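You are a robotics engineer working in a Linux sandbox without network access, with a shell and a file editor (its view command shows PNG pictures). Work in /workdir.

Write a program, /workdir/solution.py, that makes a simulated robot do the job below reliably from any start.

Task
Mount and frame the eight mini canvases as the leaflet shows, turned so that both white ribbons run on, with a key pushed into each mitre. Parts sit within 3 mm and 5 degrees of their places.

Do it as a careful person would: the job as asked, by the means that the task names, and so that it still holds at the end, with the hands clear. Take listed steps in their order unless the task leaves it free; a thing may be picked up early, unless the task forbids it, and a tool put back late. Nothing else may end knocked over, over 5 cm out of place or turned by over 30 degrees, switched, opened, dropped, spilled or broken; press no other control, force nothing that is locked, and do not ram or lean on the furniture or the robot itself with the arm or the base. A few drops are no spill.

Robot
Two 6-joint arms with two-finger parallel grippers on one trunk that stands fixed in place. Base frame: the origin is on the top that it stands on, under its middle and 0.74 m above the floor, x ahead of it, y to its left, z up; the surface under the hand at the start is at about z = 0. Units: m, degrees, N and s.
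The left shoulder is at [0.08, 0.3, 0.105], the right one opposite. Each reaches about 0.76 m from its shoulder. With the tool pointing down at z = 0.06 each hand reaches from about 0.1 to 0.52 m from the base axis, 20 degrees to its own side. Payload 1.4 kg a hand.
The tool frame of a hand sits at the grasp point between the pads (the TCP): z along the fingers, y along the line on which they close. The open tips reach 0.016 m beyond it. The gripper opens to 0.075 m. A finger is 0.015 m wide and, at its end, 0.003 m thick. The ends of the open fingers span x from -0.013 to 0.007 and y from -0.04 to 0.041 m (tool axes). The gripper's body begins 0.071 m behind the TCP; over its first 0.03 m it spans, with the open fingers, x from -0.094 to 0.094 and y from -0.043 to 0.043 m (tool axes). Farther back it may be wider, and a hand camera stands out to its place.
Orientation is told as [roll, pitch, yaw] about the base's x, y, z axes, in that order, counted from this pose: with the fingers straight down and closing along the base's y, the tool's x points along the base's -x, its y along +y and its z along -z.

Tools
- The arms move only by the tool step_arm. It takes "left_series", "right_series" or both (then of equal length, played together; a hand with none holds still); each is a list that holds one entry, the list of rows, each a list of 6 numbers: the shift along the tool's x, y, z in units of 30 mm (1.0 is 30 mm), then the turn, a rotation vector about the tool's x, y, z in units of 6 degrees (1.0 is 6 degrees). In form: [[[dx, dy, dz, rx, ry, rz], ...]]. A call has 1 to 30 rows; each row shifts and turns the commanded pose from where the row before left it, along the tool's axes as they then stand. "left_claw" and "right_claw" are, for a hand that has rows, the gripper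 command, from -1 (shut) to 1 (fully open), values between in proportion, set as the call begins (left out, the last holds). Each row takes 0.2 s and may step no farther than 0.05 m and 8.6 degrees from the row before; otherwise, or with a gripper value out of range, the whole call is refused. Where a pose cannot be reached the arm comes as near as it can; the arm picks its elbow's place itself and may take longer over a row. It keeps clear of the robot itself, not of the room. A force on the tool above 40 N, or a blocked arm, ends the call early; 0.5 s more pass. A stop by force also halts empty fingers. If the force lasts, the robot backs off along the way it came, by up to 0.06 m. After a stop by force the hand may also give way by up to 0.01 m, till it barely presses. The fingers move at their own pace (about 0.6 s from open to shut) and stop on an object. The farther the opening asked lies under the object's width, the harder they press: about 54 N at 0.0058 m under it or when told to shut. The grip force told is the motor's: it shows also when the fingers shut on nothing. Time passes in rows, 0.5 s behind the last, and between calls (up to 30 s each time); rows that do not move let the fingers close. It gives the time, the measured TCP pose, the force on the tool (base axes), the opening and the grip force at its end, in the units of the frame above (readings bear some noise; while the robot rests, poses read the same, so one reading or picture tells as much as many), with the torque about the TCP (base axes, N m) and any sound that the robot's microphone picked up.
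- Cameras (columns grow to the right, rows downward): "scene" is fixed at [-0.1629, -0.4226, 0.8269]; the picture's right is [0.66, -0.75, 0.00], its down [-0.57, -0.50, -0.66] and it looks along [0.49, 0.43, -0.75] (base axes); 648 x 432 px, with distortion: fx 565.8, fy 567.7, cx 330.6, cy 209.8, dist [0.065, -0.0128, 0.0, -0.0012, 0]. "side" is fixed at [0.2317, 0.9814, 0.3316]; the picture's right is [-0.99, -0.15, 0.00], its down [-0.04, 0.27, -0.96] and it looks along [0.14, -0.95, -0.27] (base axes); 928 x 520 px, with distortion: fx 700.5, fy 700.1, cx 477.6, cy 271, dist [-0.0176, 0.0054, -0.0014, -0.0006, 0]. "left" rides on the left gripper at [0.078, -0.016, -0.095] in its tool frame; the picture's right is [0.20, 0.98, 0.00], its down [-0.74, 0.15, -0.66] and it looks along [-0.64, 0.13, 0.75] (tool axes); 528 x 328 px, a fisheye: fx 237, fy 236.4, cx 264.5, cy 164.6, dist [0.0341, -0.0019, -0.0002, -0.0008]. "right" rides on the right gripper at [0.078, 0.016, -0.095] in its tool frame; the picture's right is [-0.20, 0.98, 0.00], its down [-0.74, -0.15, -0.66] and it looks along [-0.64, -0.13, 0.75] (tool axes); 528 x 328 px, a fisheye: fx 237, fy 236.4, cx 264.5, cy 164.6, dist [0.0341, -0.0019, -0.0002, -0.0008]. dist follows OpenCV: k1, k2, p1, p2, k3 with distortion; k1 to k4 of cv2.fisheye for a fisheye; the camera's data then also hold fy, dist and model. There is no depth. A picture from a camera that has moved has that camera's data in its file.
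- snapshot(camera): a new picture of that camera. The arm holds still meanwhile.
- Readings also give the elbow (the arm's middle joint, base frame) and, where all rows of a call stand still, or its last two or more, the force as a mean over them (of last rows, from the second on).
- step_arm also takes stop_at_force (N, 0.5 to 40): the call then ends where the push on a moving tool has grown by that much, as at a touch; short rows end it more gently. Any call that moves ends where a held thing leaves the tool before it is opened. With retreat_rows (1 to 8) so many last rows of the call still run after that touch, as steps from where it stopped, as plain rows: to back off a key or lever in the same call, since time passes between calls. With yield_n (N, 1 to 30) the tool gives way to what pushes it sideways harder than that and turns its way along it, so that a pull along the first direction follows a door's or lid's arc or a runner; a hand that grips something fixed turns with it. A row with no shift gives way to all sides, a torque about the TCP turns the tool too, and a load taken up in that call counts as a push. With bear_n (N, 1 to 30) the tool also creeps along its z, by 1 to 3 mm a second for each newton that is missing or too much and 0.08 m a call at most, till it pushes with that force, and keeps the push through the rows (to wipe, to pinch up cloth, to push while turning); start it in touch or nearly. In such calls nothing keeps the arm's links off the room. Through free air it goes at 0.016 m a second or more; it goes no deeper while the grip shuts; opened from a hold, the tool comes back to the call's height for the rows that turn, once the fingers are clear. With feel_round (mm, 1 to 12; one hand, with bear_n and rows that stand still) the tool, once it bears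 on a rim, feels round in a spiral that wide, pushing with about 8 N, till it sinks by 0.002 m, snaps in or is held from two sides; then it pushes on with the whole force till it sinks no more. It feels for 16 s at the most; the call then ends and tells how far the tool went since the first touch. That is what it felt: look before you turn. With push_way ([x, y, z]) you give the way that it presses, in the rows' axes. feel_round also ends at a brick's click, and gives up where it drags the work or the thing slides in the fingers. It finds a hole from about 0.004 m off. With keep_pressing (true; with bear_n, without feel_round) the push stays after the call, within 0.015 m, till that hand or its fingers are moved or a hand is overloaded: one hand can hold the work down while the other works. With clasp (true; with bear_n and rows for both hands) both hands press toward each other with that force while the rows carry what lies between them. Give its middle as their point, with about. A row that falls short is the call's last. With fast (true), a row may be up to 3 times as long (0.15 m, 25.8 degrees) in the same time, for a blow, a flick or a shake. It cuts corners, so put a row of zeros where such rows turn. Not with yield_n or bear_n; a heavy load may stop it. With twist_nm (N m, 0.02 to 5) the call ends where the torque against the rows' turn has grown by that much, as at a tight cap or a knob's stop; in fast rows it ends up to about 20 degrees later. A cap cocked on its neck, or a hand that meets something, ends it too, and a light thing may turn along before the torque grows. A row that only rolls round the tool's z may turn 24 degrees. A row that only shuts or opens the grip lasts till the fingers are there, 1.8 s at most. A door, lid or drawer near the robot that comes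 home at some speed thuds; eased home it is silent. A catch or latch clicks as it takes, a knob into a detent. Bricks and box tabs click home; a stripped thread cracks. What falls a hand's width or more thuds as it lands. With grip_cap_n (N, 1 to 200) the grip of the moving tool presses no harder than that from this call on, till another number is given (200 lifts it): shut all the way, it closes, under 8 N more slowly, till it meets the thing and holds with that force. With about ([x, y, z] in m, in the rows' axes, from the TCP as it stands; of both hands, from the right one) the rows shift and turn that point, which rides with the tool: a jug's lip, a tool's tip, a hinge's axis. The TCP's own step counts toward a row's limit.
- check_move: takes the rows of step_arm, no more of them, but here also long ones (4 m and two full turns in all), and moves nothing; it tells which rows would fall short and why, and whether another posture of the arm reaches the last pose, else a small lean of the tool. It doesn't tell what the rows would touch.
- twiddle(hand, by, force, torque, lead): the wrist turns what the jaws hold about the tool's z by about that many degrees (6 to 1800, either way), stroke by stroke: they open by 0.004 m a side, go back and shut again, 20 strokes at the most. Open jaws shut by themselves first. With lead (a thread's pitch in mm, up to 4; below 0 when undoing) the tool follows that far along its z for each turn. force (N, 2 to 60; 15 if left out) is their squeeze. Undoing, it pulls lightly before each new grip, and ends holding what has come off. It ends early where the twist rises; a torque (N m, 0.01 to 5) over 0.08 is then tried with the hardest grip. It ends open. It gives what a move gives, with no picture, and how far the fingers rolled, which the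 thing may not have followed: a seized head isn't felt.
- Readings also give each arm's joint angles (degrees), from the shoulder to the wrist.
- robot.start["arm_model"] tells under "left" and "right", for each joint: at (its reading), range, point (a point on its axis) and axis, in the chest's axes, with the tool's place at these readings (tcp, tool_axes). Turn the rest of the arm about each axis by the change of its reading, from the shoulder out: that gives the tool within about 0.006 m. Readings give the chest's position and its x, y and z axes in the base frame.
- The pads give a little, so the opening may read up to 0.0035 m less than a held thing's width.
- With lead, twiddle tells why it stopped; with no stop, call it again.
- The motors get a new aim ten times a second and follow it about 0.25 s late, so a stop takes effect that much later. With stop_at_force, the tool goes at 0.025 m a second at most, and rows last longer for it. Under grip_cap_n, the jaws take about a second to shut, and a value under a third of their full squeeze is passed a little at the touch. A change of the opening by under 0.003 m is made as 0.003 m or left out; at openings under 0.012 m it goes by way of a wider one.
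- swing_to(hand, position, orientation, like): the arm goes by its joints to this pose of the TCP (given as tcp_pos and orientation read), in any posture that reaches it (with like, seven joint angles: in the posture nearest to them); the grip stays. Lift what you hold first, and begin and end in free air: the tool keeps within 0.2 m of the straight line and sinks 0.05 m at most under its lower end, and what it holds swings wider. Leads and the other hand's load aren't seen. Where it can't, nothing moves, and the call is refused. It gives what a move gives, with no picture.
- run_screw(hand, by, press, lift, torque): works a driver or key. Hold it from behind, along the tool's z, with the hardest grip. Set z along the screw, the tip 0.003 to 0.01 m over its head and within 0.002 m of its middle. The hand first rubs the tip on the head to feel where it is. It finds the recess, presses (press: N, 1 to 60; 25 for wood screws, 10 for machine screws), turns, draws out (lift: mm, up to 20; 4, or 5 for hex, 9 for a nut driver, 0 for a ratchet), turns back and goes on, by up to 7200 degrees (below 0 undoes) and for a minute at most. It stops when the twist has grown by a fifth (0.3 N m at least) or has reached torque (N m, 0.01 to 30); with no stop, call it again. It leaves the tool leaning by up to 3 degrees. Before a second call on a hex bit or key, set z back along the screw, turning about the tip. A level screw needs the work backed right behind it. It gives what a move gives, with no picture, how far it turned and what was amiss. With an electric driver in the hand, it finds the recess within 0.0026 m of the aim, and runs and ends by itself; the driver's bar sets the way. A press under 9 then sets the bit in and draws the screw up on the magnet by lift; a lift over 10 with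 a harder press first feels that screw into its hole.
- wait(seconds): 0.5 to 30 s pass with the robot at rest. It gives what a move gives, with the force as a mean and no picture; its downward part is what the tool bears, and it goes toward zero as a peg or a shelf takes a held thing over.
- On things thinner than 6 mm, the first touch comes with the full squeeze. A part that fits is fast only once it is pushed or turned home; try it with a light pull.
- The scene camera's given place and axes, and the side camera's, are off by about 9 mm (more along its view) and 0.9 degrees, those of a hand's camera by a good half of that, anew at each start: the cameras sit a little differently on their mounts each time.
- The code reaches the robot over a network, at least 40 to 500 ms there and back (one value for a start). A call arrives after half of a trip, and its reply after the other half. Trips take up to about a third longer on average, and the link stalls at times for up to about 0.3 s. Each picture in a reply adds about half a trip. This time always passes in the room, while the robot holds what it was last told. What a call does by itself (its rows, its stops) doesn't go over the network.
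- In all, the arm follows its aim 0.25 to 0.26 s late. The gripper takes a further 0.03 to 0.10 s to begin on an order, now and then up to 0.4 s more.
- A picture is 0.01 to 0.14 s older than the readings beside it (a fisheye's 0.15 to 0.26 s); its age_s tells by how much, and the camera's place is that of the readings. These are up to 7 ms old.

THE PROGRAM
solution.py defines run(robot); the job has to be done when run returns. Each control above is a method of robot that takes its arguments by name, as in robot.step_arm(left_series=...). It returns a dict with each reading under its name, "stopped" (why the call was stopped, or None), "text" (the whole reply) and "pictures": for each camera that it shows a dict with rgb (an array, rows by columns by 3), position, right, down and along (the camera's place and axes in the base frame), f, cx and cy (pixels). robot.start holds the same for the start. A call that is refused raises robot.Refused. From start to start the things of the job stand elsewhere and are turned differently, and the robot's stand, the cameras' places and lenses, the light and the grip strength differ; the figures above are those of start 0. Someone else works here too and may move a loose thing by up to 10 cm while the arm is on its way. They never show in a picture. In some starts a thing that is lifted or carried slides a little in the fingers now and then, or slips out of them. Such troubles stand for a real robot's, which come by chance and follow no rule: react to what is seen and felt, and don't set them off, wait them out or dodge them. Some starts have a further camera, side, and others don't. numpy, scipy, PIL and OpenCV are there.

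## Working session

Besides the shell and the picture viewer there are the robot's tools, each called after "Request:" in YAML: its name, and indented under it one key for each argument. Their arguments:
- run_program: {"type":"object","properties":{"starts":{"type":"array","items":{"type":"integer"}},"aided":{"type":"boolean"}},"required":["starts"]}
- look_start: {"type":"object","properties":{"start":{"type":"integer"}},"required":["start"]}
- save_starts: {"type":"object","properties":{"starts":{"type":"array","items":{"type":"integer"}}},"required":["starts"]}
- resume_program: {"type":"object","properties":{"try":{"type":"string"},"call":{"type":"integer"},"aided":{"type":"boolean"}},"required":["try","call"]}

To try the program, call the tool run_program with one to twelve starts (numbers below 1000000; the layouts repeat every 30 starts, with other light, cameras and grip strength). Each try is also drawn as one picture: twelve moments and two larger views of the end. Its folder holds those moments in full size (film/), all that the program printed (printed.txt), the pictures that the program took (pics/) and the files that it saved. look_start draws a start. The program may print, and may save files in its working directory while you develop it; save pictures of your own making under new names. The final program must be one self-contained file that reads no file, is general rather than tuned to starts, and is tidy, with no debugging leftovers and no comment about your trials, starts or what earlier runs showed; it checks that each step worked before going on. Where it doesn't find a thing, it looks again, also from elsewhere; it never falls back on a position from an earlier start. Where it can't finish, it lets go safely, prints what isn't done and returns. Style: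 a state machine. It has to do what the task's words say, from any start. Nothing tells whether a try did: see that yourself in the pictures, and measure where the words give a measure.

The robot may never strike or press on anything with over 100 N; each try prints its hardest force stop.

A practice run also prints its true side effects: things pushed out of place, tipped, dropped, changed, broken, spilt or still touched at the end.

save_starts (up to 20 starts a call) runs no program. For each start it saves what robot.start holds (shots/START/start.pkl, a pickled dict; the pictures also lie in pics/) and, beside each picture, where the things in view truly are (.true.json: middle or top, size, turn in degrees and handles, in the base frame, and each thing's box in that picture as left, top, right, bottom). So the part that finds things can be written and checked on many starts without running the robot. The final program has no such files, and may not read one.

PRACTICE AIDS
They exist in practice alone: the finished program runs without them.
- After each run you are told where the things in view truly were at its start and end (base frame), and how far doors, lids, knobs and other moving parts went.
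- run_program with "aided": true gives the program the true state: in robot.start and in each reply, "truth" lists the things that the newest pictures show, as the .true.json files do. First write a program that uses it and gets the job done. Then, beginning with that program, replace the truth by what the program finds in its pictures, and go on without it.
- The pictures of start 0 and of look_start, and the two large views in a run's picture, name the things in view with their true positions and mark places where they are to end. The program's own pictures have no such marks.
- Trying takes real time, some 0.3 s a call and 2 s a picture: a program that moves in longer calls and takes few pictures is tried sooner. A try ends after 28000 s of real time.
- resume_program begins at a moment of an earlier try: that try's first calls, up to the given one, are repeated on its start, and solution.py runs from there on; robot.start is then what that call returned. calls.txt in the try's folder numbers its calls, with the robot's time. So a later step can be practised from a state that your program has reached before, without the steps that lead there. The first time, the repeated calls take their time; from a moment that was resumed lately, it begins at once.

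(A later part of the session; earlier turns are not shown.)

```bash
cd /workdir && cat src/g_scene.py src/h_planner.py
```

```text
# --------------------------------------------------------------------------------------
# The scene: the board and the parts, followed with the hand cameras
# --------------------------------------------------------------------------------------

ON_TABLE = spread((0, 0, 0.2), (0.08, 0.08, 0))
MODEL_ERROR = spread(0.07, 0.05)


def lying(shift_mm, turn_deg):
    """The covariance of a thing that lies on the table."""
    return ON_TABLE + spread((shift_mm, shift_mm, 0), (0, 0, turn_deg))


class Part(Body):
    """`seat` is its place in the board's axes, from the time that it has been put there."""

    def __init__(self, belief, kind, colour=None):
        if kind == "canvas":
            shape, self.size = canvas_shape(colour), (CANVAS_HALF, CANVAS_HALF, CANVAS_HEIGHT)
        elif kind == "key":
            shape, self.size = key_shape(), (*KEY_HALF, KEY_HEIGHT)
        else:
            shape, self.size = bar_shape(kind), (BAR_HALF_LENGTH[kind], BAR_HALF_WIDTH, BAR_HEIGHT)
        super().__init__(belief, shape)
        self.kind, self.colour, self.seat = kind, colour, None
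        self.setbacks = self.detours = self.drags = self.absences = 0
        self.material = colour or kind.split()[-1]
        self.name = f"{colour} canvas" if colour else kind

    def box(self, T=None):
        x, y, height = self.size
        return (self.place() if T is None else T) @ shift(z=height / 2), (x, y, height / 2)


class Scene:
    def __init__(self, robot):
        self.robot, self.belief = robot, Belief()
        self.arms = [Arm(robot, name, self.belief) for name in ("left", "right")]
        self.board = Body(self.belief, board_shape())
        self.leaflet_places = LEAFLET_PLACES
        self.parts = [Part(self.belief, "canvas", colour) for colour in COLOURS]
        self.parts += [Part(self.belief, kind) for kind in ["short bar"] * 2 + ["long bar"] * 2 + ["key"] * 4]

    def other(self, arm):
        return self.arms[arm is self.arms[0]]

    def known(self):
        return [body for body in [self.board] + self.parts if body.pose is not None]

    def snapshot(self, arm):
        picture = Picture(self.robot.snapshot(camera=arm.name)["pictures"][arm.name])
        picture.pose = arm.camera()
        return picture

    def find_mount(self, arm, picture):
        """Finds how the camera sits on the hand from the outline of the open fingers."""
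        picture.pose = arm.nominal_mount
        lever = carry_over(arm.nominal_mount)
        fit = Fit(picture, [(hand_shape(FULL_OPENING), np.eye(4))], lever @ spread((3, 3, 6), 0.35) @ lever.T)
        if fit.shares[0] > 0.6:
            arm.mount = inv(fit.pose()) @ arm.nominal_mount
        return fit.shares[0] > 0.6

    def hiding(self, arm, but=()):
        """What may hide things from this arm's camera."""
        things = [(hand_shape(round(arm.finger_gap(), 4)), arm.tool())]
        things += [(shade_shape(), T) for T in self.shaded_slots(arm)]
        return things + [(body.shape, body.place()) for body in self.known() if body not in but]

    def shaded_slots(self, arm):
        """The floors of the slots that this arm holds a key close over."""
        if not arm.load or arm.load.kind != "key":
            return []
        return [T for T in self.board.pose @ seats("key")[::2] if np.linalg.norm((arm.load.place() - T)[:3, 3]) < 0.025]

    def match(self, arm, picture, bodies):
        picture.pose = arm.camera()
        rates = np.vstack([motion_rates(body, body.place()) - motion_rates(arm, body.place()) for body in bodies])
        covariance = rates @ self.belief.covariance @ rates.T + block_diag(*[MODEL_ERROR] * len(bodies))
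        return rates, Fit(picture, [(body.shape, body.place()) for body in bodies], covariance,
                          self.hiding(arm, bodies))

    def observe(self, arm, picture, bodies, least=0.45):
        """Corrects the belief with those of the bodies that the picture shows, and returns them."""
        bodies, settled = list(bodies), False
        while bodies:
            rates, fit = self.match(arm, picture, bodies)
            shown = [body for body, share, count in zip(bodies, fit.shares, fit.counts) if share > least and count > 7]
            if not shown:
                break
            if len(shown) < len(fit.outlines):
                bodies = shown
                continue
            settled = settled or abs(fit.motion.reshape(-1, 6) / np.repeat((2 * MM, DEG), 3)).max() < 1
            self.belief.update(rates, fit, firm=settled)
            if settled:
                return shown
            settled = True
        return []

    def recheck(self, arm, picture, part, leeway):
        """Tells whether the part has plainly moved, by no more than the leeway; the belief then goes with it."""
        _, tight = self.match(arm, picture, [part])
        loose = Fit(picture, tight.bodies, tight.covariance + leeway, tight.others)
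        doubt = tight.covariance + np.linalg.solve(loose.covariance @ loose.information + np.eye(6), loose.covariance)
        surprise = loose.motion @ np.linalg.solve(doubt, loose.motion)
        moved = surprise > 30 and loose.counts[0] > 12 and loose.shares[0] > max(0.55, tight.shares[0] - 0.02)
        if moved:
            part.correct(loose.motion)
            self.belief.loosen(part, leeway / 4)
        return moved

    def nearby(self, arm, reach=0.24):
        """The known things near a hand's camera."""
        camera = arm.camera()[:3, 3]
        near = [part for part in self.parts if part.pose is not None
                and box_distance(camera[None], [part.box()])[0] < reach]
        return [self.board] + near


def box_distance(points, boxes):
    """How far each point is from the nearest of the (pose, half sizes) boxes."""
    frames, halves = np.array([T for T, _ in boxes]), np.array([half for _, half in boxes])
    local = points @ frames[:, :3, :3] - frames[:, None, :3, 3] @ frames[:, :3, :3]
    beyond = abs(local) - halves[:, None]
    return (np.sqrt((np.maximum(beyond, 0) ** 2).sum(-1)) + np.minimum(beyond.max(-1), 0)).min(0)


# --------------------------------------------------------------------------------------
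# Planning: clearances, ways through the air, grips
# --------------------------------------------------------------------------------------

PARKED = np.array([0, -30, 100, 70, 90, 0]) * DEG
PINCH = np.array([-0.001, 0, 0.011])  # the middle of the pads' ends, in the tool's axes
TIP_HEIGHT = {"canvas": 0.005, "long bar": 0.007, "short bar": 0.007, "key": 0.0105}
PICK_GAP, NARROW_GAP, RELEASE_GAP = 0.016, 0.008, 0.006  # how much wider than the part the fingers stand
PICK_HOVER, PLACE_HOVER = 0.05, 0.04
AIR_GAP, TIGHT_GAP = 0.012, 0.0012

ARM_BALLS = {  # link: balls (x, y, z, radius) with some room to spare
    1: np.array([(0, 0, z, 0.05) for z in (0.06, 0.12, 0.18, 0.264)]),
    2: np.array([(-0.06, 0, z, 0.045) for z in (0.04, 0.11, 0.18, 0.245)]),
    3: np.array([(0, 0, 0.04, 0.045), (-0.05, 0, 0.074, 0.042), (-0.09, 0, 0.074, 0.042)]),
}
UPPER_ARM_GIRTH = (0, 0.066, 0.17), (0.037, 0.025, 0.025)  # its radius along its length, toward the hand


@functools.cache
def hand_balls(opening, side):
    balls = [(x, y, -0.085, 0.032) for x in (-0.066, -0.043, -0.02) for y in (-0.035, 0.035)]
    balls += [(-0.044, 0, -0.13, 0.042), (-0.044, 0, -0.166, 0.042),
              (0.083, -0.017 * side, -0.101, 0.022), (0.035, -0.01 * side, -0.118, 0.018)]
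    for z in (0.0148, 0.011, 0.006, -0.002, -0.011, -0.025, -0.043, -0.064):
        front, back, inner, outer = (np.interp(-z, -FINGER[:, 0], FINGER[:, i]) for i in range(1, 5))
        radius = (outer - inner) / 2
        balls += [(x, sign * (opening / 2 + inner + radius), z, radius)
                  for x in np.linspace(front - radius, (back if z > -0.06 else -0.094) + radius, 3) for sign in (1, -1)]
    return np.array(balls)


def load_balls(part, in_hand):
    """Points round a part that is held at this pose in the tool's axes."""
    x, y, height = part.size
    points = list(itertools.product(np.linspace(-x, x, 2 + int(x / 0.012)), (-y, y), (0, height)))
    return np.c_[apply(in_hand, points), np.zeros(len(points))]


def placed_balls(frames, hand):
    """The balls (postures, n, 4) of an arm whose hand is covered by the balls `hand`; these come last."""
    placed = []
    for link, balls in [*ARM_BALLS.items(), (6, hand)]:
        centres = apply(frames[link], balls[:, :3])
        placed.append(np.concatenate([centres, np.broadcast_to(balls[:, 3:], (len(centres), len(balls), 1))], -1))
    return np.concatenate(placed, 1)


def arm_balls(arm, q, hand):
    return placed_balls([arm.foot() @ T for T in links(q + arm.bend(q), arm.side)[:6]] + [arm.tool(q)], hand)


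def ball_gaps(a, b):
    return (np.linalg.norm(a[:, :, None, :3] - b[:, None, :, :3], axis=-1) - a[:, :, None, 3] - b[:, None, :, 3]
            ).min((1, 2))


def standing(x, y, half_x, half_y, height):
    return shift(x, y, height / 2), (half_x, half_y, height / 2)


def bench_boxes(scene):
    """What stands round the board: the walls, the leaflet and the neighbouring kit's leaflet.

    While the board's place is unknown, all beyond the space between the arms counts as taken.
    """
    if scene.board.pose is None:
        return [standing(0.99, 0, 0.5, 2, 0.12), standing(1.05, 0, 0.5, 2, 2),
                standing(0, -0.91, 2, 0.5, 2), standing(0, 0.91, 2, 0.5, 2)]
    boxes = [standing(0.925, 0, 0.5, 2, 2), standing(0, -1.11, 2, 0.5, 2)]
    for low, high in (scene.leaflet_places[[0, -1]] + (-LEAFLET_HALF, LEAFLET_HALF), (0.41, 1.0)):
        y, half = (low + high) / 2, (high - low) / 2 + 0.003
        boxes += [(LEAFLET_PLANE @ shift(0.018, y, LEAFLET_LENGTH / 2), (0.02, half, LEAFLET_LENGTH / 2)),
                  standing(0.37, y, 0.06, half, 0.12), standing(0.33, y, 0.1, half, 0.005)]
    return [(scene.board.pose @ T, half) for T, half in boxes]


def board_boxes(board):
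    boxes = [standing(0, 0, *JIG_HALF, BOARD_TOP)]
    boxes += [standing(x, y, 0.017, 0.017, BLOCK_TOP) for x, y in BLOCKS]
    boxes += [standing(x, y, 0.004, 0.004, DOWEL_TOP) for x, y in DOWELS]
    return [(board @ T, half) for T, half in boxes]


def robot_boxes():
    """The leaning mast with its foot, and the arms' feet. The controller takes their plates for taller than they are."""
    boxes = [(shift(0.028) @ turn(1, -21 * DEG), (0.018, 0.016, 1)), standing(0, 0, 0.043, 0.043, 0.05)]
    return boxes + [standing(*shoulder(side)[:2], *size) for side in (1, -1)
                    for size in ((0.033, 0.033, 0.13), (0.024, 0.095, 0.049))]


class Room:
    """What an arm has to keep clear of. With `parked`, the other arm is taken to be out of the way."""

    def __init__(self, scene, arm, without=(), parked=False):
        self.arm, other = arm, scene.other(arm)
        self.table = 0.0 if arm.load else 0.002  # a part may sit deeper in the fingers than was meant
        self.robot, self.tall = robot_boxes(), bench_boxes(scene)
        self.low = [standing(*shoulder(side)[:2], 0.038, 0.1, 0.004) for side in (1, -1)]
        self.low += [part.box() for part in scene.parts if part.pose is not None and not part.holder
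                     and part not in without]
        if scene.board.pose is not None:
            self.low += board_boxes(scene.board.pose)
        body = hand_balls(FULL_OPENING, other.side)
        self.other = arm_balls(other, (PARKED if parked else other.q)[None], np.vstack([body[:10], body[10::7]]))

    def gaps(self, q, opening, load=None):
        """The least clearance at each of the postures q.

        The table, whose height is sure, may come nearer than other things; the robot itself has to stay farther off.
        """
        hand = hand_balls(round(opening, 3), self.arm.side)
        hand = hand if load is None else np.vstack([hand, load])
        balls = arm_balls(self.arm, q, hand)
        centres, radii = balls[..., :3].reshape(-1, 3), balls[..., 3].ravel()
        gaps = np.minimum(box_distance(centres, self.tall) - radii, 6 * (centres[:, 2] - radii - self.table))
        low = centres[:, 2] - radii < 0.08
        if low.any():
            gaps[low] = np.minimum(gaps[low], box_distance(centres[low], self.low) - radii[low])
        return np.minimum.reduce([gaps.reshape(len(q), -1).min(1), ball_gaps(balls, self.other) - 0.01,
                                  self.own_gaps(q, hand) / 3])

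    def own_gaps(self, q, hand):
        """How far the forearm and the hand are from where the controller, going by its readings, would stop them."""
        frames = links(q, self.arm.side)
        balls = placed_balls(frames, hand)[:, 4:]
        local = (balls[..., :3] - frames[1][:, None, :3, 3]) @ frames[1][:, :3, :3]
        along = np.clip(local[..., 2], 0, 0.17)
        upper_arm = np.linalg.norm(local - along[..., None] * (0, 0, 1), axis=-1) - np.interp(along, *UPPER_ARM_GIRTH)
        body = box_distance(balls[..., :3].reshape(-1, 3), self.robot).reshape(len(q), -1)
        return (np.minimum(upper_arm - 0.009, body - 0.016) - balls[..., 3]).min(1)

    def is_free(self, path, opening, load):
        """Whether a way through joint waypoints is clear and keeps above the things on the table."""
        steps = [np.linspace(a, b, int(abs((b - a) * (1, 1, 1, 0.6, 0.5, 0.4)).max() / (2.5 * DEG)) + 2)
                 for a, b in itertools.pairwise(path)]
        q = np.vstack(steps)
        hand = hand_balls(round(opening, 3), self.arm.side)
        balls = arm_balls(self.arm, q, hand if load is None else np.vstack([hand, load]))
        heights = (balls[..., 2] - balls[..., 3]).min(1)
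        if heights.min() < min(0.045, heights[0], heights[-1]) - 0.002:
            return False
        least = min(AIR_GAP, self.gaps(q[[0, -1]], opening, load).min() - 0.001)
        return all(self.gaps(q[first::3], opening, load).min() >= least for first in range(min(3, len(q))))

    def way(self, start, goal, opening, load=None):
        """Joint waypoints from start to goal, or None."""
        def raised(q, angle):
            return q - np.array([0, 1, 0, -0.6, 0, 0]) * angle * DEG

        def length(path):
            return np.linalg.norm(np.diff(path, axis=0) * (1, 1, 0.8, 0.5, 0.5, 0.4), axis=1).sum()

        chance, middle = np.random.default_rng(0), (start + goal) / 2
        paths = [[], *([raised(middle, a)] for a in (5, 12)), *([raised(start, a), raised(goal, a)] for a in (6, 14))]
        for _ in range(150):
            ends = [q + chance.random() * (PARKED - q) * (0, 1, 1, 1, 1, 0) for q in (start, goal)]
            ends = np.array(ends) + chance.normal(size=(2, 6)) * np.array([12, 6, 8, 8, 5, 20]) * DEG
            paths.append(list(ends) if chance.random() < 0.6 else [ends.mean(0)])
        paths = [np.array([start, *np.clip(np.reshape(vias, (-1, 6)), JOINT_LOW + 3 * DEG, JOINT_HIGH - 3 * DEG), goal])
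                 for vias in paths]
        return next((path[1:] for path in sorted(paths, key=length) if self.is_free(path, opening, load)), None)


def strain(q):
    """How awkward postures are: infinite beyond the arm's limits, small in the middle of them."""
    margin = np.minimum(q - JOINT_LOW, JOINT_HIGH - q).min(-1)
    bend = q[..., 2] - np.arctan2(FOREARM_DROP, FOREARM)
    cost = (np.maximum(0, 1 - margin / (12 * DEG)) ** 2 + 3 * np.maximum(0, 1 - bend / (55 * DEG)) ** 2
            + 0.5 * ((q[..., 4] - np.pi / 2) / (45 * DEG)) ** 2 + 0.1 * (q[..., 1] / (60 * DEG)) ** 2)
    return np.where((margin > 2.5 * DEG) & (bend > 10 * DEG), cost, np.inf)


@functools.cache
def grips(kind, tip_height):
    """Tool poses in a part's axes, and what speaks against each. Skew ones only serve to fetch a part."""
    yaws = {"canvas": [a + b for a in (0, 90, 180, 270) for b in (0, -12, 12, -24, 24)],
            "key": range(0, 360, 15)}.get(kind, (0, 180))
    offsets = {"canvas": {0: 0, 0.016: 1.0}, "key": {0: 0},
               "long bar": {0.025: 0, 0.045: 0.3, 0: 0.5, 0.065: 0.8, -0.025: 1.0, -0.05: 1.5, 0.105: 4, -0.09: 4},
               "short bar": {0: 0, 0.02: 0.3, -0.02: 0.2, 0.045: 2}}[kind]
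    tips = np.array([(FINGER[0, i], 0, FINGER_TIP) for i in (1, 2)])
    poses, costs = [], []
    for yaw, pitch, offset in itertools.product(yaws, (0, -10, -20, -32, -42, 10, 20, 28, 36, 43, 48), offsets):
        tilted = DOWN @ turn(1, -pitch * DEG)
        x, z = apply(tilted, PINCH)[0], apply(tilted, tips)[:, 2].min()
        skew = abs(wrap(yaw, 90))
        if skew < 15 or not offset:
            poses.append(turn(2, yaw * DEG) @ shift(-x - offset, 0, tip_height - z) @ tilted)
            costs.append(offsets[offset] + (pitch / 30) ** 2 + (skew > 0) * (0.6 + 0.02 * min(skew, 24)))
    return np.array(poses), np.array(costs)


@functools.cache
def touches(size):
    """Poses of a shut hand whose fingertips bear on a part's top (part's axes), and what speaks against each."""
    tips = np.array([(FINGER[0, i], sign * FINGER[0, 4], FINGER_TIP) for i in (1, 2) for sign in (1, -1)])
    spots = np.unique(np.array([(0, 0), (1, 0), (-1, 0), (0, 1), (0, -1)]) * np.clip(np.array(size[:2]) - 0.012, 0, 0.03), axis=0)
    poses, costs = [], []
    for yaw, pitch, lean in itertools.product(range(0, 360, 15), range(-45, 46, 15), range(-52, 53, 13)):
        T = turn(2, yaw * DEG) @ DOWN @ turn(1, pitch * DEG) @ turn(0, lean * DEG)
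        corners = apply(T, tips)
        lowest = corners[corners[:, 2] < corners[:, 2].min() + MM].mean(0)
        poses += [pose((*spot, size[2]) - lowest) @ T for spot in spots]
        costs += [(pitch ** 2 + lean ** 2) / 40 ** 2 + 0.5 * spot.any() for spot in spots]
    return np.array(poses), np.array(costs)


def grip_width(part, grip):
    return abs(grip[..., :3, 1]) @ (np.array(part.size) * (2, 2, 1))


def is_square(part, grip):
    """Whether the pads lie on the faces by which the part is put on."""
    faces = {"canvas": [0, 1], "key": [0]}.get(part.kind, [1])
    return abs(grip[..., faces, 1]).max(-1) > np.cos(5 * DEG)


def pick_poses(tool):
    """From the hover down to the grip, along the fingers."""
    return tool[..., None, :, :] @ np.array([shift(z=-PICK_HOVER * share) for share in (1, 0.3, 0)])


def place_poses(tool):
    """From the hover straight down to the place."""
    return np.array([shift(z=PLACE_HOVER * share) for share in (1, 0.3, 0)]) @ tool[..., None, :, :]


def lies_flat(T):
    """Whether a part at this pose lies on the table itself."""
    return tilt_of(T) < 8 * DEG and T[2, 3] < 0.004


def is_toppled(T):
    return tilt_of(T) > 50 * DEG


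# An arm takes a part with a grip (a tool pose in the part's axes) and puts it at a goal. That is
# one of the part's seats or, with `seat` None, a free spot on the table, to which it may also be dragged.
Carry = collections.namedtuple("Carry", "cost arm grip goal seat dragged", defaults=(None, False))


class Planner:
    """Finds the easiest way to bring a part to one of the seats."""

    def __init__(self, scene, part, seats):
        self.part, self.seats = part, seats
        self.rooms = {arm: Room(scene, arm, [part], parked=True) for arm in scene.arms}
        self.goals = np.array([scene.board.pose @ seat @ shift(z=0.004 * (part.kind == "key")) for seat in seats])
        self.grips, costs = grips(part.kind, TIP_HEIGHT[part.kind])
        self.grip_costs = costs + 0.3 * part.setbacks * np.random.default_rng(part.setbacks).random(len(costs))

    def costs(self, arm, poses, grips, taking, thorough=True):
        """How hard it is to take or put the part at each pose with each grip; `thorough` minds what is in the way."""
        q = arm.joints((pick_poses if taking else place_poses)(poses[:, None] @ grips))
        costs = strain(q).max(-1) * (0.5 if taking else 1)
        openings = grip_width(self.part, grips).round(3) + (NARROW_GAP if taking else RELEASE_GAP)
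        for opening in np.unique(openings) if thorough else ():
            able = np.isfinite(costs) & (openings == opening)
            if able.any():
                gaps = self.rooms[arm].gaps(q[able].reshape(-1, 6), opening).reshape(able.sum(), -1).min(1)
                costs[able] += np.where(gaps > TIGHT_GAP, taking * np.maximum(0, 1 - gaps / 0.007), np.inf)
        return costs

    def holds(self):
        """The ways to have the part in a hand: an arm, its grips, and their costs."""
        part, poses, costs = self.part, self.grips, self.grip_costs
        if part.holder:
            return [(part.holder, inv(part.pose)[None], np.zeros(1))]
        if is_toppled(part.pose):
            middle = apply(part.pose, (0, 0, part.size[2] / 2))
            poses, costs = grips(part.kind, 0.004)
            poses = inv(part.pose) @ flat(*middle[:2], np.arctan2(*part.pose[1::-1, 0]), middle[2] - part.size[1]) @ poses
        return [(arm, poses, costs + self.costs(arm, part.pose[None], poses, True)[0]) for arm in self.rooms]

    def best(self, holds, goals):
        """The easiest carry to one of the goals, with that goal's index in place of a seat."""
        carries = [Carry(np.inf, None, None, None, 0)]
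        for arm, poses, costs in holds:
            able = np.isfinite(costs)
            if able.any():
                totals = costs[able] + self.costs(arm, goals, poses[able], False)
                goal, grip = np.unravel_index(totals.argmin(), totals.shape)
                carries.append(Carry(totals[goal, grip], arm, poses[able][grip], goals[goal], goal))
        return min(carries, key=lambda carry: carry.cost)

    def direct(self):
        holds = [(arm, poses, np.where(is_square(self.part, poses), costs, np.inf)) for arm, poses, costs in self.holds()]
        carry = self.best(holds, self.goals)
        return carry._replace(seat=self.seats[carry.seat])

    def hardship(self, poses):
        """How hard the part would be to take at each of the poses."""
        return np.min([(self.grip_costs + self.costs(arm, poses, self.grips, True)).min(1) for arm in self.rooms], 0)

    def drag(self, spots, clutter):
        """The easiest way to drag the part to one of the spots where it is easier to take; None if there is none."""
        start, (poses, costs) = self.part.pose, touches(self.part.size)
        hardships = self.hardship(np.array([start, *spots]))
        totals = np.minimum(hardships[1:], 6 + 10 * np.linalg.norm(spots[:, :2, 3] - (0.3, 0), axis=1)) + clutter
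        for goal in spots[np.argsort(totals)[:min(4, (totals < hardships[0] - 0.3).sum())]]:
            tools = np.concatenate([pick_poses(start @ poses), place_poses(goal @ poses)], 1)
            q = np.array([arm.joints(tools) for arm in self.rooms])
            efforts = costs + strain(q).max(-1)
            for index in np.argsort(efforts, axis=None)[:min(400, np.isfinite(efforts).sum())]:
                side, i = np.unravel_index(index, efforts.shape)
                arm = list(self.rooms)[side]
                if self.rooms[arm].gaps(q[side, i], 0).min() > 2 * TIGHT_GAP:
                    return Carry(efforts[side, i], arm, poses[i], goal, dragged=True)
        return None

    def by_way_of(self, spots, clutter):
        """The easiest carry to one of the spots, counting what it takes to go on from there."""
        holds = [(arm, poses[np.isfinite(costs)], costs[np.isfinite(costs)]) for arm, poses, costs in self.holds()]
        square = is_square(self.part, self.grips)
        seating = {arm: self.grip_costs[square] + self.costs(arm, self.goals, self.grips[square], False).min(0)
                   for arm in self.rooms}

        def total(index, thorough):
            there = np.min([(costs + self.costs(arm, spots[index], poses, False, thorough)).min(1, initial=np.inf)
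                            for arm, poses, costs in holds], 0)
            level = np.array([flat(*T[:2, 3], np.arctan2(*T[1::-1, 0])) for T in spots[index]])
            onward = np.min([(seating[arm] + self.costs(arm, level, self.grips[square], True, thorough)).min(1)
                             for arm in self.rooms], 0)
            unfinished = 8 + 10 * np.linalg.norm(level[:, :2, 3] - (0.25, 0), axis=1)
            return 0.8 + 0.4 * there + np.minimum(onward, unfinished) + clutter[index]

        bounds, cost, best = total(slice(None), False), np.inf, 0
        for i in np.argsort(bounds)[:30]:
            if bounds[i] < cost:
                cost, best = min((cost, best), (total([i], True)[0], i))
        return self.best(holds, spots[[best]])._replace(cost=cost, seat=None)
```

```bash
cd /workdir && cat src/i_hands.py src/j_views.py
```

```text
# --------------------------------------------------------------------------------------
# Taking, carrying and letting go
# --------------------------------------------------------------------------------------

PAD_GIVE = 0.0006  # by how much the opening reads under the width of what is held
# How a part may sit, slide, yield to a push and creep between the pads (tool axes).
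FRESH_GRIP = spread((0.7, 0.3, 0.5), (0.5, 0.8, 0.4))
SLIDE = spread((3, 0.1, 3), (0.3, 6, 0.3))
YIELD = spread((0.3, 0.1, 0.3), (0.2, 0.5, 0.2))
CREEP = spread(0.05, 0.05)


def travel(scene, arm, goal, opening=None):
    """Takes the arm through the air to the joint angles `goal`."""
    load = load_balls(arm.load, arm.load.pose) if arm.load else None
    path = None if np.isnan(goal).any() else Room(scene, arm).way(
        arm.q, goal, max(arm.finger_gap(), opening or 0), load)
    if path is None:
        raise NoWay
    arm.follow(path, 1.0, opening)


def park(scene, arm):
    if abs(arm.q - PARKED).max() > 8 * DEG:
        travel(scene, arm, PARKED)


def look(scene, arm, play=CREEP):
    """Takes a picture, corrects the belief with the things that it shows, and returns them."""
    picture = scene.snapshot(arm)
    if arm.load:
        scene.belief.loosen(arm.load, in_hand(arm.load.pose, play))
    if arm.load and not scene.shaded_slots(arm):  # a slot's rim is easily taken for the key's edge
        scene.recheck(arm, picture, arm.load, in_hand(arm.load.pose, SLIDE))
    return scene.observe(arm, picture, scene.nearby(arm))


def attach(arm, part):
    """The pads centre the part and, unless the grip is skew, lay its faces against theirs."""
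    held = inv(arm.tool()) @ part.place()
    square = is_square(part, inv(held))
    if square:
        axis, pinch = held[:3, abs(held[1, :3]).argmax()], apply(inv(held), PINCH)
        held[:3, :3] = Rotation.from_rotvec(np.cross(axis, (0, np.sign(axis[1]), 0))).as_matrix() @ held[:3, :3]
        held[:3, 3] = PINCH - held[:3, :3] @ pinch
    held[1, 3] -= apply(held, (0, 0, part.size[2] / 2))[1]
    part.assume(held, in_hand(held, FRESH_GRIP) + (0 if square else lying(1.5, 10)))
    part.holder, arm.load, arm.load_width = arm, part, arm.opening + PAD_GIVE


def in_hand(held, covariance):
    """A covariance, told about the pads in the tool's axes, in the axes of the held part."""
    lever = carry_over(inv(held) @ pose(PINCH))
    return lever @ covariance @ lever.T


def correct_distance(arm, higher):
    """A touch has shown the held part to be higher than believed. Pictures leave only its distance that unsure."""
    sight = unit(apply(inv(arm.load.pose), arm.mount[:3, 3]))
    rate = arm.load.place()[2, :3] @ sight
    arm.load.correct(np.r_[sight * np.clip(higher, -0.002, 0.002) * rate / (rate ** 2 + 0.25), 0, 0, 0])


def detach(arm, covariance):
    part, arm.load = arm.load, None
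    part.assume(part.place(), covariance, arm)


# --------------------------------------------------------------------------------------
# Aiming. The last millimetres are gone by the shoulder alone, while friction locks the
# other joints, so where the part will land is known before it touches
# --------------------------------------------------------------------------------------

LEVER = {"canvas": 0.025, "long bar": 0.09, "short bar": 0.035, "key": 0.012}  # of what has to fit
SMALLEST_NUDGE = np.array([0.10, np.inf, 0.3, 0.09, 0.04, 0.04]) * DEG


def landing(arm, target):
    """Where the held part comes down if only the shoulder moves.

    Gives its error in the axes of `target`, how each joint changes that, and the shoulder's turn.
    """
    T = arm.load.place()
    rates = block_diag(target[:3, :3].T, target[:3, :3].T) @ jacobian(arm.q + arm.state[:6], arm.side, T[:3, 3])
    error, arc = to_vector(inv(target) @ T), rates[:, 1] / rates[2, 1]
    return error - arc * error[2], rates - np.outer(arc, rates[2]), -error[2] / rates[2, 1]


def miss(part, error):
    return np.linalg.norm(error[:2]) + 0.7 * LEVER[part.kind] * abs(error[5])


def best_nudge(part, error, rates):
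    """The change of the joints that best takes an error away, without steps too small to be made."""
    weights = np.array([1, 1, 0, 0.012, 0.012, LEVER[part.kind]])
    A, b, options = rates * weights[:, None], -error * weights, []
    for used in itertools.product((False, True), (False,), *[(False, True)] * 4):
        used, change = np.array(used), np.zeros(6)
        if used.any():
            change[used] = np.linalg.solve(A[:, used].T @ A[:, used] + 1e-5 * np.eye(used.sum()), A[:, used].T @ b)
            scatter = ((SMALLEST_NUDGE[used] + 0.2 * abs(change[used])) * np.linalg.norm(A[:, used], axis=0)) ** 2
            options.append((((A @ change - b) ** 2).sum() + 0.5 * scatter.sum(), change))
    return min(options, key=lambda option: option[0])[1]


def above(arm, target, height):
    """The joints from which the shoulder alone brings the held part down by `height` to the target."""
    q = arm.joints(target @ inv(arm.load.pose))
    return q - np.eye(6)[1] * height / -jacobian(q, arm.side, target[:3, 3])[2, 1]


def dip(arm, turn_by):
    """Lowers the tool with the shoulder alone."""
    q, band = arm.q, arm.friction(arm.q)[1] * arm.trailing[0, 1]
    arm.send([q + np.eye(6)[1] * angle for angle in (0, band, band + turn_by / 2, band + turn_by, band + turn_by)])


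# --------------------------------------------------------------------------------------
# Looking the table over
# --------------------------------------------------------------------------------------

CELL = 0.005  # of maps of the table
COARSE = 3  # pixels to a ray, where a whole picture is foreseen
SURVEY_OPENING = 0.012
DRAG_LENGTH = 0.04


def grid(xs, ys, z=0.0):
    return np.stack([*np.meshgrid(xs, ys, indexing="ij"), np.full((len(xs), len(ys)), z)], -1)


def grown(mask, pixels):
    disc = cv2.getStructuringElement(cv2.MORPH_ELLIPSE, (2 * pixels + 1, 2 * pixels + 1))
    return cv2.dilate(mask.astype(np.uint8), disc) > 0


def balanced_hsv(rgb, table):
    """Hue, saturation and value of colours, in a light in which the table is white."""
    return cv2.cvtColor((rgb / table).astype(np.float32), cv2.COLOR_RGB2HSV)


def behind(eye, points, boxes, balls=np.zeros((0, 4))):
    """Which points are hidden from the eye by one of the boxes or balls."""
    lines, hidden = points - eye, np.zeros(len(points), bool)
    for T, half in boxes:
        start, along = apply(inv(T), eye), lines @ T[:3, :3] + 1e-12
        a, b = (-start - half) / along, (half - start) / along
        hidden |= np.maximum(np.minimum(a, b).max(1), 0) < np.minimum(np.maximum(a, b).min(1), 1)
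    centres = balls[:, :3] - eye
    ahead = unit(lines) @ centres.T
    return hidden | ((ahead > 0) & ((centres ** 2).sum(1) - ahead ** 2 < balls[:, 3] ** 2)).any(1)


class View:
    """A hand camera's picture and what it should show. The table is in sight where it is `clear`."""

    def __init__(self, scene, arm, picture):
        self.scene, self.arm, self.picture = scene, arm, picture
        picture.pose = arm.camera()
        pixels = picture.lattice(COARSE)
        self.rays = picture.rays(pixels.reshape(-1, 2))
        eye, rays = picture.pose[:3, 3], self.rays @ picture.pose[:3, :3].T
        points = eye + rays * (eye[2] / np.maximum(-rays[:, 2:], 1e-3))
        room, own = Room(scene, arm), arm_balls(arm, arm.q[None], np.zeros((0, 4)))[0]
        hidden = behind(eye, points, room.robot[::2] + room.robot[1:2], np.vstack([own[:8], room.other[0]]))
        hidden |= np.isfinite(look_along(picture.pose, self.rays, scene.hiding(arm)[:1])[0])
        hidden |= ~picture.inside(pixels.reshape(-1, 2)) | (np.linalg.norm(points - eye, axis=1) > 0.6)
        self.past_robot = ~grown(self.enlarged(hidden), 2)
        if scene.board.pose is not None:
            hidden |= behind(eye, points, room.tall)
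        self.clear = ~grown(self.enlarged(hidden), 2)
        self.renderings = {}
        soft = cv2.GaussianBlur(picture.rgb, (0, 0), 0.7)
        ground = soft[self.clear & self.enlarged(np.isinf(self.foreseen()[0]))]
        grey = ground[np.ptp(ground, axis=1) < 0.2 * ground.max(1)]
        self.hsv = balanced_hsv(soft, np.median(grey if len(grey) > 500 else soft.reshape(-1, 3), 0))

    def foreseen(self, but=None):
        """For each ray, the depth and the colour (hue, saturation, value) that the known things give."""
        depth, colours = np.full(len(self.rays), np.inf), np.zeros((len(self.rays), 3), np.float32)
        for body in self.scene.known():
            if body is not but:
                if body not in self.renderings:
                    self.renderings[body] = look_along(self.picture.pose, self.rays, [(body.shape, body.place())])
                nearer = self.renderings[body][0] < depth
                depth[nearer], colours[nearer] = (values[nearer] for values in self.renderings[body])
        return depth, balanced_hsv(colours[None], MATERIALS["table"][0])[0]

    def enlarged(self, values):
        """From one value a ray to one a pixel."""
        width, height = self.picture.size
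        values = values.reshape(-(-height // COARSE), -1, *values.shape[1:])
        return values.repeat(COARSE, 0).repeat(COARSE, 1)[:height, :width]

    def shows(self, points):
        return self.picture.lookup(self.picture.pixels(points), self.clear)

    def guess_board(self):
        """Where the table, as seen from above, looks most like the board, and how much so."""
        def tones(rgb):
            return np.sqrt(cv2.GaussianBlur(rgb, (0, 0), 0.8))

        plan = grid(*(np.arange(CELL / 2 - half, half, CELL) for half in (0.11, 0.175)))
        eye = shift(z=50)
        _, pattern = look_along(eye, unit(plan.reshape(-1, 3) - eye[:3, 3]), [(board_shape(), np.eye(4))])
        pattern, n = pattern.reshape(plan.shape), 110
        middle = self.picture.pose[:2, 3]
        points = grid(*(middle[:, None] + np.arange(-n, n + 1) * CELL), PLINTH_TOP)
        top, shown = self.picture.sample(self.picture.pixels(points)), self.shows(points)
        top[~shown] = np.median(self.picture.rgb[self.clear], 0)
        guesses = []
        for yaw in range(-88, 90, 4):
            turned = cv2.warpAffine(top, cv2.getRotationMatrix2D((n, n), -yaw, 1), top.shape[:2],
                                    borderMode=cv2.BORDER_REPLICATE)
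            scores = cv2.matchTemplate(tones(turned), tones(pattern), cv2.TM_CCOEFF_NORMED)
            best = np.unravel_index(scores.argmax(), scores.shape)
            offset = (best + (np.array(pattern.shape[:2]) - 1) / 2 - n) * CELL
            guesses.append((flat(*middle, yaw * DEG) @ shift(*offset), scores[best]))
        return max(guesses, key=lambda guess: guess[1])


def sharpness(eye, points):
    """How well things on the table show from the eye, from 0 to 1."""
    distance = np.linalg.norm(points - eye, axis=-1)
    return np.clip((0.52 - distance * np.sqrt(distance / eye[..., 2])) / 0.2, 0, 1)


class Survey:
    """Chooses the postures to look from. `wanted` tells how much each of the `spots` calls for a look."""

    def __init__(self, scene):
        self.scene = scene
        spots = grid(np.arange(-0.04, 0.8, 0.025), np.arange(-1, 1, 0.025)).reshape(-1, 3)
        reach = np.min([np.linalg.norm(spots - shoulder(arm.side), axis=1) for arm in scene.arms], 0)
        self.spots = spots[reach < 0.74]
        self.wanted = np.zeros(len(self.spots))
        self.map = grid(np.arange(-0.05, 0.75, CELL), np.arange(-0.9, 0.9, CELL))
        self.bare = np.zeros(self.map.shape[:2], bool)
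        self.leaflet_votes = np.zeros(len(LEAFLET_PLACES))
        self.outlooks = {arm: self.sample_outlooks(arm) for arm in scene.arms}

    def sample_outlooks(self, arm):
        """Random postures with the hand high and the camera looking down, and how well each shows each spot."""
        low, high = np.array([(-110, -35, 45, 40, 45, -112), (110, 50, 130, 85, 135, 112)]) * DEG
        q = np.random.default_rng(0).uniform(low, high, (8000, 6))
        balls, cameras = arm_balls(arm, q, hand_balls(FULL_OPENING, arm.side)), forward(q, arm.side) @ arm.mount
        good = ((balls[:, 8:, 2] - balls[:, 8:, 3]).min(1) > 0.08) & (cameras[:, 2, 2] < -0.68)
        q, cameras = q[good][:1200], cameras[good][:1200]
        lens = Picture(self.scene.robot.start["pictures"][arm.name])
        pixels = lens.lattice(1)
        depth, _ = look_along(arm.mount, lens.rays(pixels.reshape(-1, 2)), [(hand_shape(SURVEY_OPENING), np.eye(4))])
        clear = ~grown(np.isfinite(depth).reshape(pixels.shape[:2]) | ~lens.inside(pixels), 22)
        return q, np.array([lens.lookup(lens.project(apply(inv(T), self.spots)), clear)
                            * sharpness(T[:3, 3], self.spots) for T in cameras], np.float32)

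    def want(self, middle, radius, weight=1.0):
        """Calls for looks round a place."""
        wanted = weight * np.exp(-0.5 * (np.linalg.norm(self.spots[:, :2] - middle[:2], axis=1) / radius) ** 2)
        self.wanted = np.maximum(self.wanted, wanted * (box_distance(self.spots, bench_boxes(self.scene)) > 0))

    def move_on(self, arms):
        """Takes one of the arms to where its camera shows most of what is wanted, and returns it."""
        options = []
        for arm in arms:
            q, coverage = self.outlooks[arm]
            effort = abs(q - arm.q).max(1) + abs(self.scene.other(arm).q - PARKED).max()
            gains = coverage @ self.wanted / (1 + effort / (400 * DEG))
            gains *= Room(self.scene, arm, parked=True).gaps(q, FULL_OPENING) > 0.025
            options += [(gains[i], arm, i) for i in np.argsort(-gains)[:8]]
        for _, arm, i in sorted(options, key=lambda option: -option[0]):
            q, coverage = self.outlooks[arm]
            park(self.scene, self.scene.other(arm))
            self.wanted *= 1 - 0.4 * coverage[i]
            coverage[i] = 0
            try:
                travel(self.scene, arm, q[i], SURVEY_OPENING)
                return arm
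            except NoWay:
                continue
        raise NoWay

    def note(self, view):
        """Takes in what a view shows. Spots where something unexplained lies stay wanted."""
        picture, eye = view.picture, view.picture.pose[:3, 3]
        covered = view.enlarged(np.isfinite(view.foreseen()[0]))
        bare = (view.hsv[..., 1] < 0.13) & (abs(view.hsv[..., 2] - 1) < 0.55) & view.clear & ~covered
        settled = ~grown(~(bare | grown(covered, 4)), 2) & view.clear
        self.wanted *= 1 - 0.8 * picture.lookup(picture.pixels(self.spots), settled) * sharpness(eye, self.spots)
        self.bare |= picture.lookup(picture.pixels(self.map), bare) & (sharpness(eye, self.map) > 0.2)

    def note_leaflet(self, view):
        """Narrows down where the leaflet stands, by where its white margins could show against the table."""
        picture, plane = view.picture, self.scene.board.pose @ LEAFLET_PLANE
        for sign, place in itertools.product((1, -1), range(len(LEAFLET_PLACES))):
            edge = LEAFLET_PLACES[place] + sign * LEAFLET_HALF
            points = grid(edge + sign * np.array([-7, -5, 5, 8, 12]) * MM, np.linspace(0.011, 0.07, 12))
            points = apply(plane, points[..., [2, 0, 1]])
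            pixels = picture.pixels(points)
            if picture.lookup(pixels, view.past_robot).all() and np.linalg.norm(points[0, 0] - picture.pose[:3, 3]) < 0.42:
                tones = np.log(picture.sample(pixels).min(-1) + 5)
                steps = tones[:2].mean(0) - tones[2:].max(0)
                self.leaflet_votes[place] += np.clip((min(steps[:2].mean(), np.median(steps)) - 0.06) / 0.08, -0.5, 1)
        self.scene.leaflet_places = LEAFLET_PLACES[self.leaflet_votes > self.leaflet_votes.max() - 1.2]

    def free_among(self, part, poses, margin):
        """Those of the poses at which the part would be clear of all, and how much of the ground was not seen bare."""
        ground = grid(*(np.linspace(-half, half, int(half / 0.006) + 2) for half in np.add(part.size[:2], margin)))
        ground = apply(poses, ground.reshape(-1, 3)) + (0, 0, 0.002)
        cells = np.clip((ground - self.map[0, 0])[..., :2] / CELL + 0.5, 0, np.array(self.bare.shape) - 1).astype(int)
        under = box_distance(ground.reshape(-1, 3), [part.box()]).reshape(len(poses), -1) < 0.015
        clutter = 1 - (self.bare[cells[..., 0], cells[..., 1]] | under).mean(1)
        room = Room(self.scene, self.scene.arms[0], [part])
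        free = [i for i in np.flatnonzero(clutter < 0.2)[:900]
                if box_distance(ground[i], room.low + room.tall + room.robot).min() > 0][:350]
        return poses[free], 10 * clutter[free]

    def spots_beside(self, part):
        return self.free_among(part, np.array([shift(*way) @ part.pose for way in circle(DRAG_LENGTH)]), 0.005)

    def free_spots(self, part):
        """Poses at which a part could be set down. One that has toppled is set down so that it tips upright."""
        chance, n = np.random.default_rng(0), 6000
        poses, clutter = self.free_among(part, from_vectors(chance.uniform((0.08, -0.55, 0), (0.55, 0.55, 0), (n, 3)),
                                                            chance.uniform(-np.pi, np.pi, (n, 1)) * (0, 0, 1)), 0.018)
        if is_toppled(DOWN @ part.pose if part.holder else part.pose):
            tilts = turn(0, chance.choice((-20, 20, 160, 200), len(poses)) * DEG)
            poses = resting(poses @ tilts @ shift(z=-part.size[2] / 2), skin(part.shape, 150)[0], [])
        return poses, clutter
```

```bash
cd /workdir && cat src/k_finder.py
```

```text
# --------------------------------------------------------------------------------------
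# Finding parts by their colours and silhouettes
# --------------------------------------------------------------------------------------

TINTS = {  # hue and its tolerance (degrees), least and most saturation, most brightness (the table's is 1)
    "purple": (267, 22, 0.22, 2, 9), "blue": (222, 18, 0.25, 2, 9), "teal": (182, 18, 0.25, 2, 9),
    "green": (112, 28, 0.22, 2, 9), "pink": (330, 18, 0.18, 2, 9), "red": (0, 11, 0.3, 2, 9),
    "orange": (22, 8, 0.4, 2, 9), "yellow": (53, 11, 0.3, 2, 9),
    "bar": (31.5, 7, 0.27, 0.68, 9), "key": (18, 12, 0.12, 0.52, 0.95),
}
FALLEN = spread(4, 6)  # the covariance of a part that may lie anyhow


def likeness(hsv, material, leeway=1.0):
    """How much colours are like a material's, from 0 to 1."""
    hue, tolerance, least, most, brightest = TINTS[material]
    tests = ((leeway * tolerance - abs(wrap(hsv[..., 0] - hue, 360))) / (0.6 * tolerance),
             (hsv[..., 1] - least) / 0.1, (leeway * most - hsv[..., 1]) / 0.1, (brightest - hsv[..., 2]) / 0.2)
    return np.clip(np.minimum.reduce(tests) + 0.5, 0, 1)


def resting(poses, points, boxes):
    """The poses, raised or lowered till the points rest on the table or on level boxes."""
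    points = apply(poses, points)
    ground = np.zeros(points.shape[:2])
    for T, half in boxes:
        over = (abs((points - T[:3, 3]) @ T[:3, :2]) < half[:2]).all(-1)
        ground = np.maximum(ground, over * (T[2, 3] + half[2]))
    poses[:, 2, 3] += (ground - points[..., 2]).max(1)
    return poses


class Finder:
    """Seeks one part in one view. `telling` marks the pixels where its colour would mean something."""

    def __init__(self, view, part):
        self.view, self.part, self.picture, self.scene = view, part, view.picture, view.scene
        self.depth, expected = view.foreseen(but=part)
        self.telling = view.clear & ~grown(view.enlarged(likeness(expected, part.material, 1.6) > 0.3), 3)
        self.like = likeness(view.hsv, part.material) * self.telling

    def cover(self, poses, count, margin=0.0):
        """For the silhouette at each pose: its area in the part's colour and its telling area, in pixels."""
        _, points, normals = skin(self.part.shape, count, margin)
        seen = inv(self.picture.pose) @ poses
        points, normals = apply(seen, points), normals @ seen[:, :3, :3].swapaxes(1, 2)
        areas = np.maximum(-(points * normals).sum(-1), 0) / (points ** 2).sum(-1) ** 1.5 * self.picture.focal.prod()
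        pixels = self.picture.project(points)
        return [(areas * self.picture.lookup(pixels, image)).sum(1) for image in (self.like, self.telling)]

    def overlap(self, T):
        """The shares of the silhouette, and of a rim round it, that have the part's colour."""
        (like, area), (wider_like, wider_area) = (np.ravel(self.cover(T[None], 3000, m)) for m in (0.0, 0.005))
        return like / (area + 10), (wider_like - like) / max(wider_area - area, 10)

    def patch(self, T, points):
        """The share of these points that tell anything, and the share of those that have the part's colour."""
        pixels = self.picture.pixels(apply(T, points.reshape(-1, 3)))
        telling, like = (self.picture.lookup(pixels, image) for image in (self.telling, self.like))
        return telling.mean(), like.sum() / max(telling.sum(), 1)

    def in_sight(self, T):
        """Whether enough of the part would show to tell what it is. Of a long bar one end will do."""
        points = skin(self.part.shape, 3000, 0.005)[1]
        ends = [self.patch(T, points[points[:, 0] * sign > 0.75 * self.part.size[0]])[0] > 0.55 for sign in (1, -1)]
        shown = self.patch(T, points)[0]
        return shown > 0.55 and all(ends) or self.part.kind == "long bar" and shown > 0.68 and any(ends)

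    def ends_there(self, T, least):
        """Whether the part's colour is seen to stop at so many of its ends, and to go on at none."""
        (x, y, height), stops = self.part.size, []
        for sign in (1, -1):
            patches = [self.patch(T, grid(sign * (x + np.linspace(0.002, 0.012, 5)), np.linspace(-y, y, 7), z))
                       for z in (0, height)]
            if any(shown > 0.5 for shown, _ in patches):
                stops.append(any(shown > 0.5 and like < 0.3 for shown, like in patches))
        return all(stops) and len(stops) >= least

    def is_gone(self):
        """Whether the part would show plainly where it is believed to be, and does not."""
        T, eye = self.part.pose, self.picture.pose[:3, 3]
        points = apply(T, skin(self.part.shape, 150)[1])
        pixels, distances = self.picture.pixels(points), np.linalg.norm(points - eye, axis=1)
        unhidden = self.picture.lookup(pixels, self.view.enlarged(self.depth)) > distances - 0.01
        plain = unhidden & self.picture.lookup(pixels, self.telling) & (distances < 0.3)
        return plain.mean() > 0.6 and self.overlap(T)[0] < 0.2

    def agrees(self):
        """Whether the colours fit the believed pose."""
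        inside, rim = self.overlap(self.part.pose)
        return inside > 0.2 and rim < 0.3 * inside and not (self.part.colour and self.ribbon_turn(self.part.pose))

    def blobs(self):
        """For each patch of the part's colour that could be it, the rays (base frame) through its pixels."""
        mask = cv2.morphologyEx((self.like > 0.5).astype(np.uint8), cv2.MORPH_CLOSE,
                                np.ones((9, 9) if self.part.colour else (1, 1), np.uint8))
        count, labels, stats, _ = cv2.connectedComponentsWithStats(mask)
        eye = self.picture.pose[:3, 3]
        for label in sorted(range(1, count), key=lambda i: -stats[i, cv2.CC_STAT_AREA])[:12]:
            rays = self.picture.rays(np.argwhere(labels == label)[:, ::-1]) @ self.picture.pose[:3, :3].T
            distances = eye[2] / np.maximum(-rays[:, 2], 0.1)
            size = (distances ** 2).sum() / self.picture.focal.prod() / (4 * self.part.size[0] * self.part.size[1])
            if len(rays) > 45 and 0.25 < size < 7 and np.median(distances) < 0.45:
                yield rays

    def best_pose(self, rays, fallen):
        """The pose whose silhouette best covers a patch, found by random trials that narrow down."""
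        chance, eye, (half, _, height) = np.random.default_rng(0), self.picture.pose[:3, 3], self.part.size
        count, n, centre = 160 if half > 0.05 else 90, 900 if fallen else 350, shift(z=height / 2)
        rays = rays[chance.integers(len(rays), size=(2, n))]
        ends = eye + rays * ((height / 2 + fallen * chance.uniform(0, 0.035, n) - eye[2]) / rays[..., 2])[..., None]
        along = ends[1] - ends[0]
        poses = from_vectors(ends.mean(0), np.arctan2(along[:, 1:2], along[:, :1]) * (0, 0, 1))
        poses = poses @ from_vectors(chance.normal(size=(n, 1)) * (0.25 * half, 0, 0), np.zeros((n, 3)))
        if fallen and self.part.kind == "key":
            poses = poses @ turn(0, chance.integers(2, size=n) * np.pi / 2)
        boxes = [box for box in Room(self.scene, self.view.arm, [self.part]).low
                 if fallen and box_distance(ends[0, :40], [box]).min() < half + 0.02]
        support = np.vstack(skin(self.part.shape, 150)[:2]) - centre[:3, 3]
        steps = np.array([0.12 * half + 0.002, 0.004, 0.004, fallen * (0.12 if half > 0.05 else 0.3), fallen * 0.005 / half, 0.005 / half])
        for scale in (1.0, 0.7, 0.5, 0.3, 0.2, 0.1):
            poses = resting(poses, support, boxes)
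            like, area = self.cover(poses @ inv(centre), count)
            best = poses[np.argsort(-(2 * like - area) / (like.max() + 1) + 4 * poses[:, 2, 3])[:10]]
            trials = chance.normal(size=(n // 2, 6)) * steps * scale
            trials[:, 5] += np.pi * (chance.random(n // 2) < 0.2)
            poses = np.vstack([best, best[chance.integers(10, size=n // 2)] @ from_vectors(trials[:, :3], trials[:, 3:])])
        return best[0] @ inv(centre)

    def ribbon_turn(self, T):
        """By how much a canvas's pose has to be turned to have its ribbon where it shows; None if that is unclear."""
        steps = np.linspace(-21, 21, 22)
        spots = grid(steps, steps, CANVAS_HEIGHT / MM)
        middle = np.polyval(np.polyfit((-25, 0, 25), RIBBONS[self.part.colour], 2), spots[..., 0])
        ribbon, scores = np.exp(-0.5 * ((spots[..., 1] - middle) / 3.5) ** 2), []
        for quarter in range(4):
            pixels = self.picture.pixels(apply(T @ turn(2, quarter * np.pi / 2), spots * MM))
            shown = self.picture.lookup(pixels, self.view.clear)
            if shown.mean() < 0.6:
                return None
            scores.append(np.corrcoef(ribbon[shown], -self.picture.lookup(pixels, self.view.hsv)[shown][:, 1])[0, 1])
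        second, best = np.sort(scores)[-2:]
        return np.argmax(scores) * np.pi / 2 if best > 0.5 and best > second + 0.15 else None

    def fitted(self, T, covariance):
        """The pose that the picture's edges give near T, and the share of the outline that they confirm."""
        self.part.assume(T, covariance)
        _, fit = self.scene.match(self.view.arm, self.picture, [self.part])
        self.part.pose = None
        return fit.pose(), fit.shares[0]

    def is_convincing(self, T, share, level, in_sight):
        inside, rim = self.overlap(T)
        ends = in_sight * (1 if self.part.kind == "long bar" else 2)
        if self.part.material == "bar" and not (inside > (0.88 if level else 0.75) and self.ends_there(T, ends)):
            return False
        if self.part.material == "bar" and not level and share > 0.68:
            return True
        if level and box_distance(apply(T, [(0, 0, 0.005)]), Room(self.scene, self.view.arm).low)[0] < 0:
            return False
        return inside > 0.55 and rim < (0.2 if self.part.kind == "key" else 0.35) and share > (0.7 if level else 0.55)

    def candidates(self, fallen):
        """A fallen bar may lie among others, so that only its edges tell where it ends."""
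        is_bar = self.part.material == "bar"
        for rays in self.blobs():
            T, covariance = self.best_pose(rays, fallen), FALLEN
            (inside, rim), in_sight, level = self.overlap(T), self.in_sight(T), lies_flat(T)
            if inside < 0.55 or rim > 0.6 or not (in_sight or fallen and is_bar):
                continue
            if level:
                T, covariance = flat(*T[:2, 3], yaw_of(T)), lying(3, 0.3 / self.part.size[0] ** 0.7)
            guesses = [T @ flat(slide, 0, flip) for flip in (0, np.pi)[:1 + is_bar]
                       for slide in ((0,) if in_sight else np.arange(-0.036, 0.04, 0.012))]
            T, share = max((self.fitted(guess, covariance) for guess in guesses), key=lambda fit: fit[1])
            angle = self.ribbon_turn(T) if self.part.colour else 0
            if angle is not None and self.is_convincing(T, share, level, in_sight):
                yield T @ turn(2, angle), covariance, share

    def find(self, fallen=False):
        """Tells whether the view shows the part; if so, the belief takes it in."""
        self.part.pose = None
        found = max(self.candidates(fallen), key=lambda candidate: candidate[2], default=None)
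        if found:
            self.part.assume(*found[:2])
            self.scene.observe(self.view.arm, self.picture, [self.part], least=0.4)
        return found is not None
```

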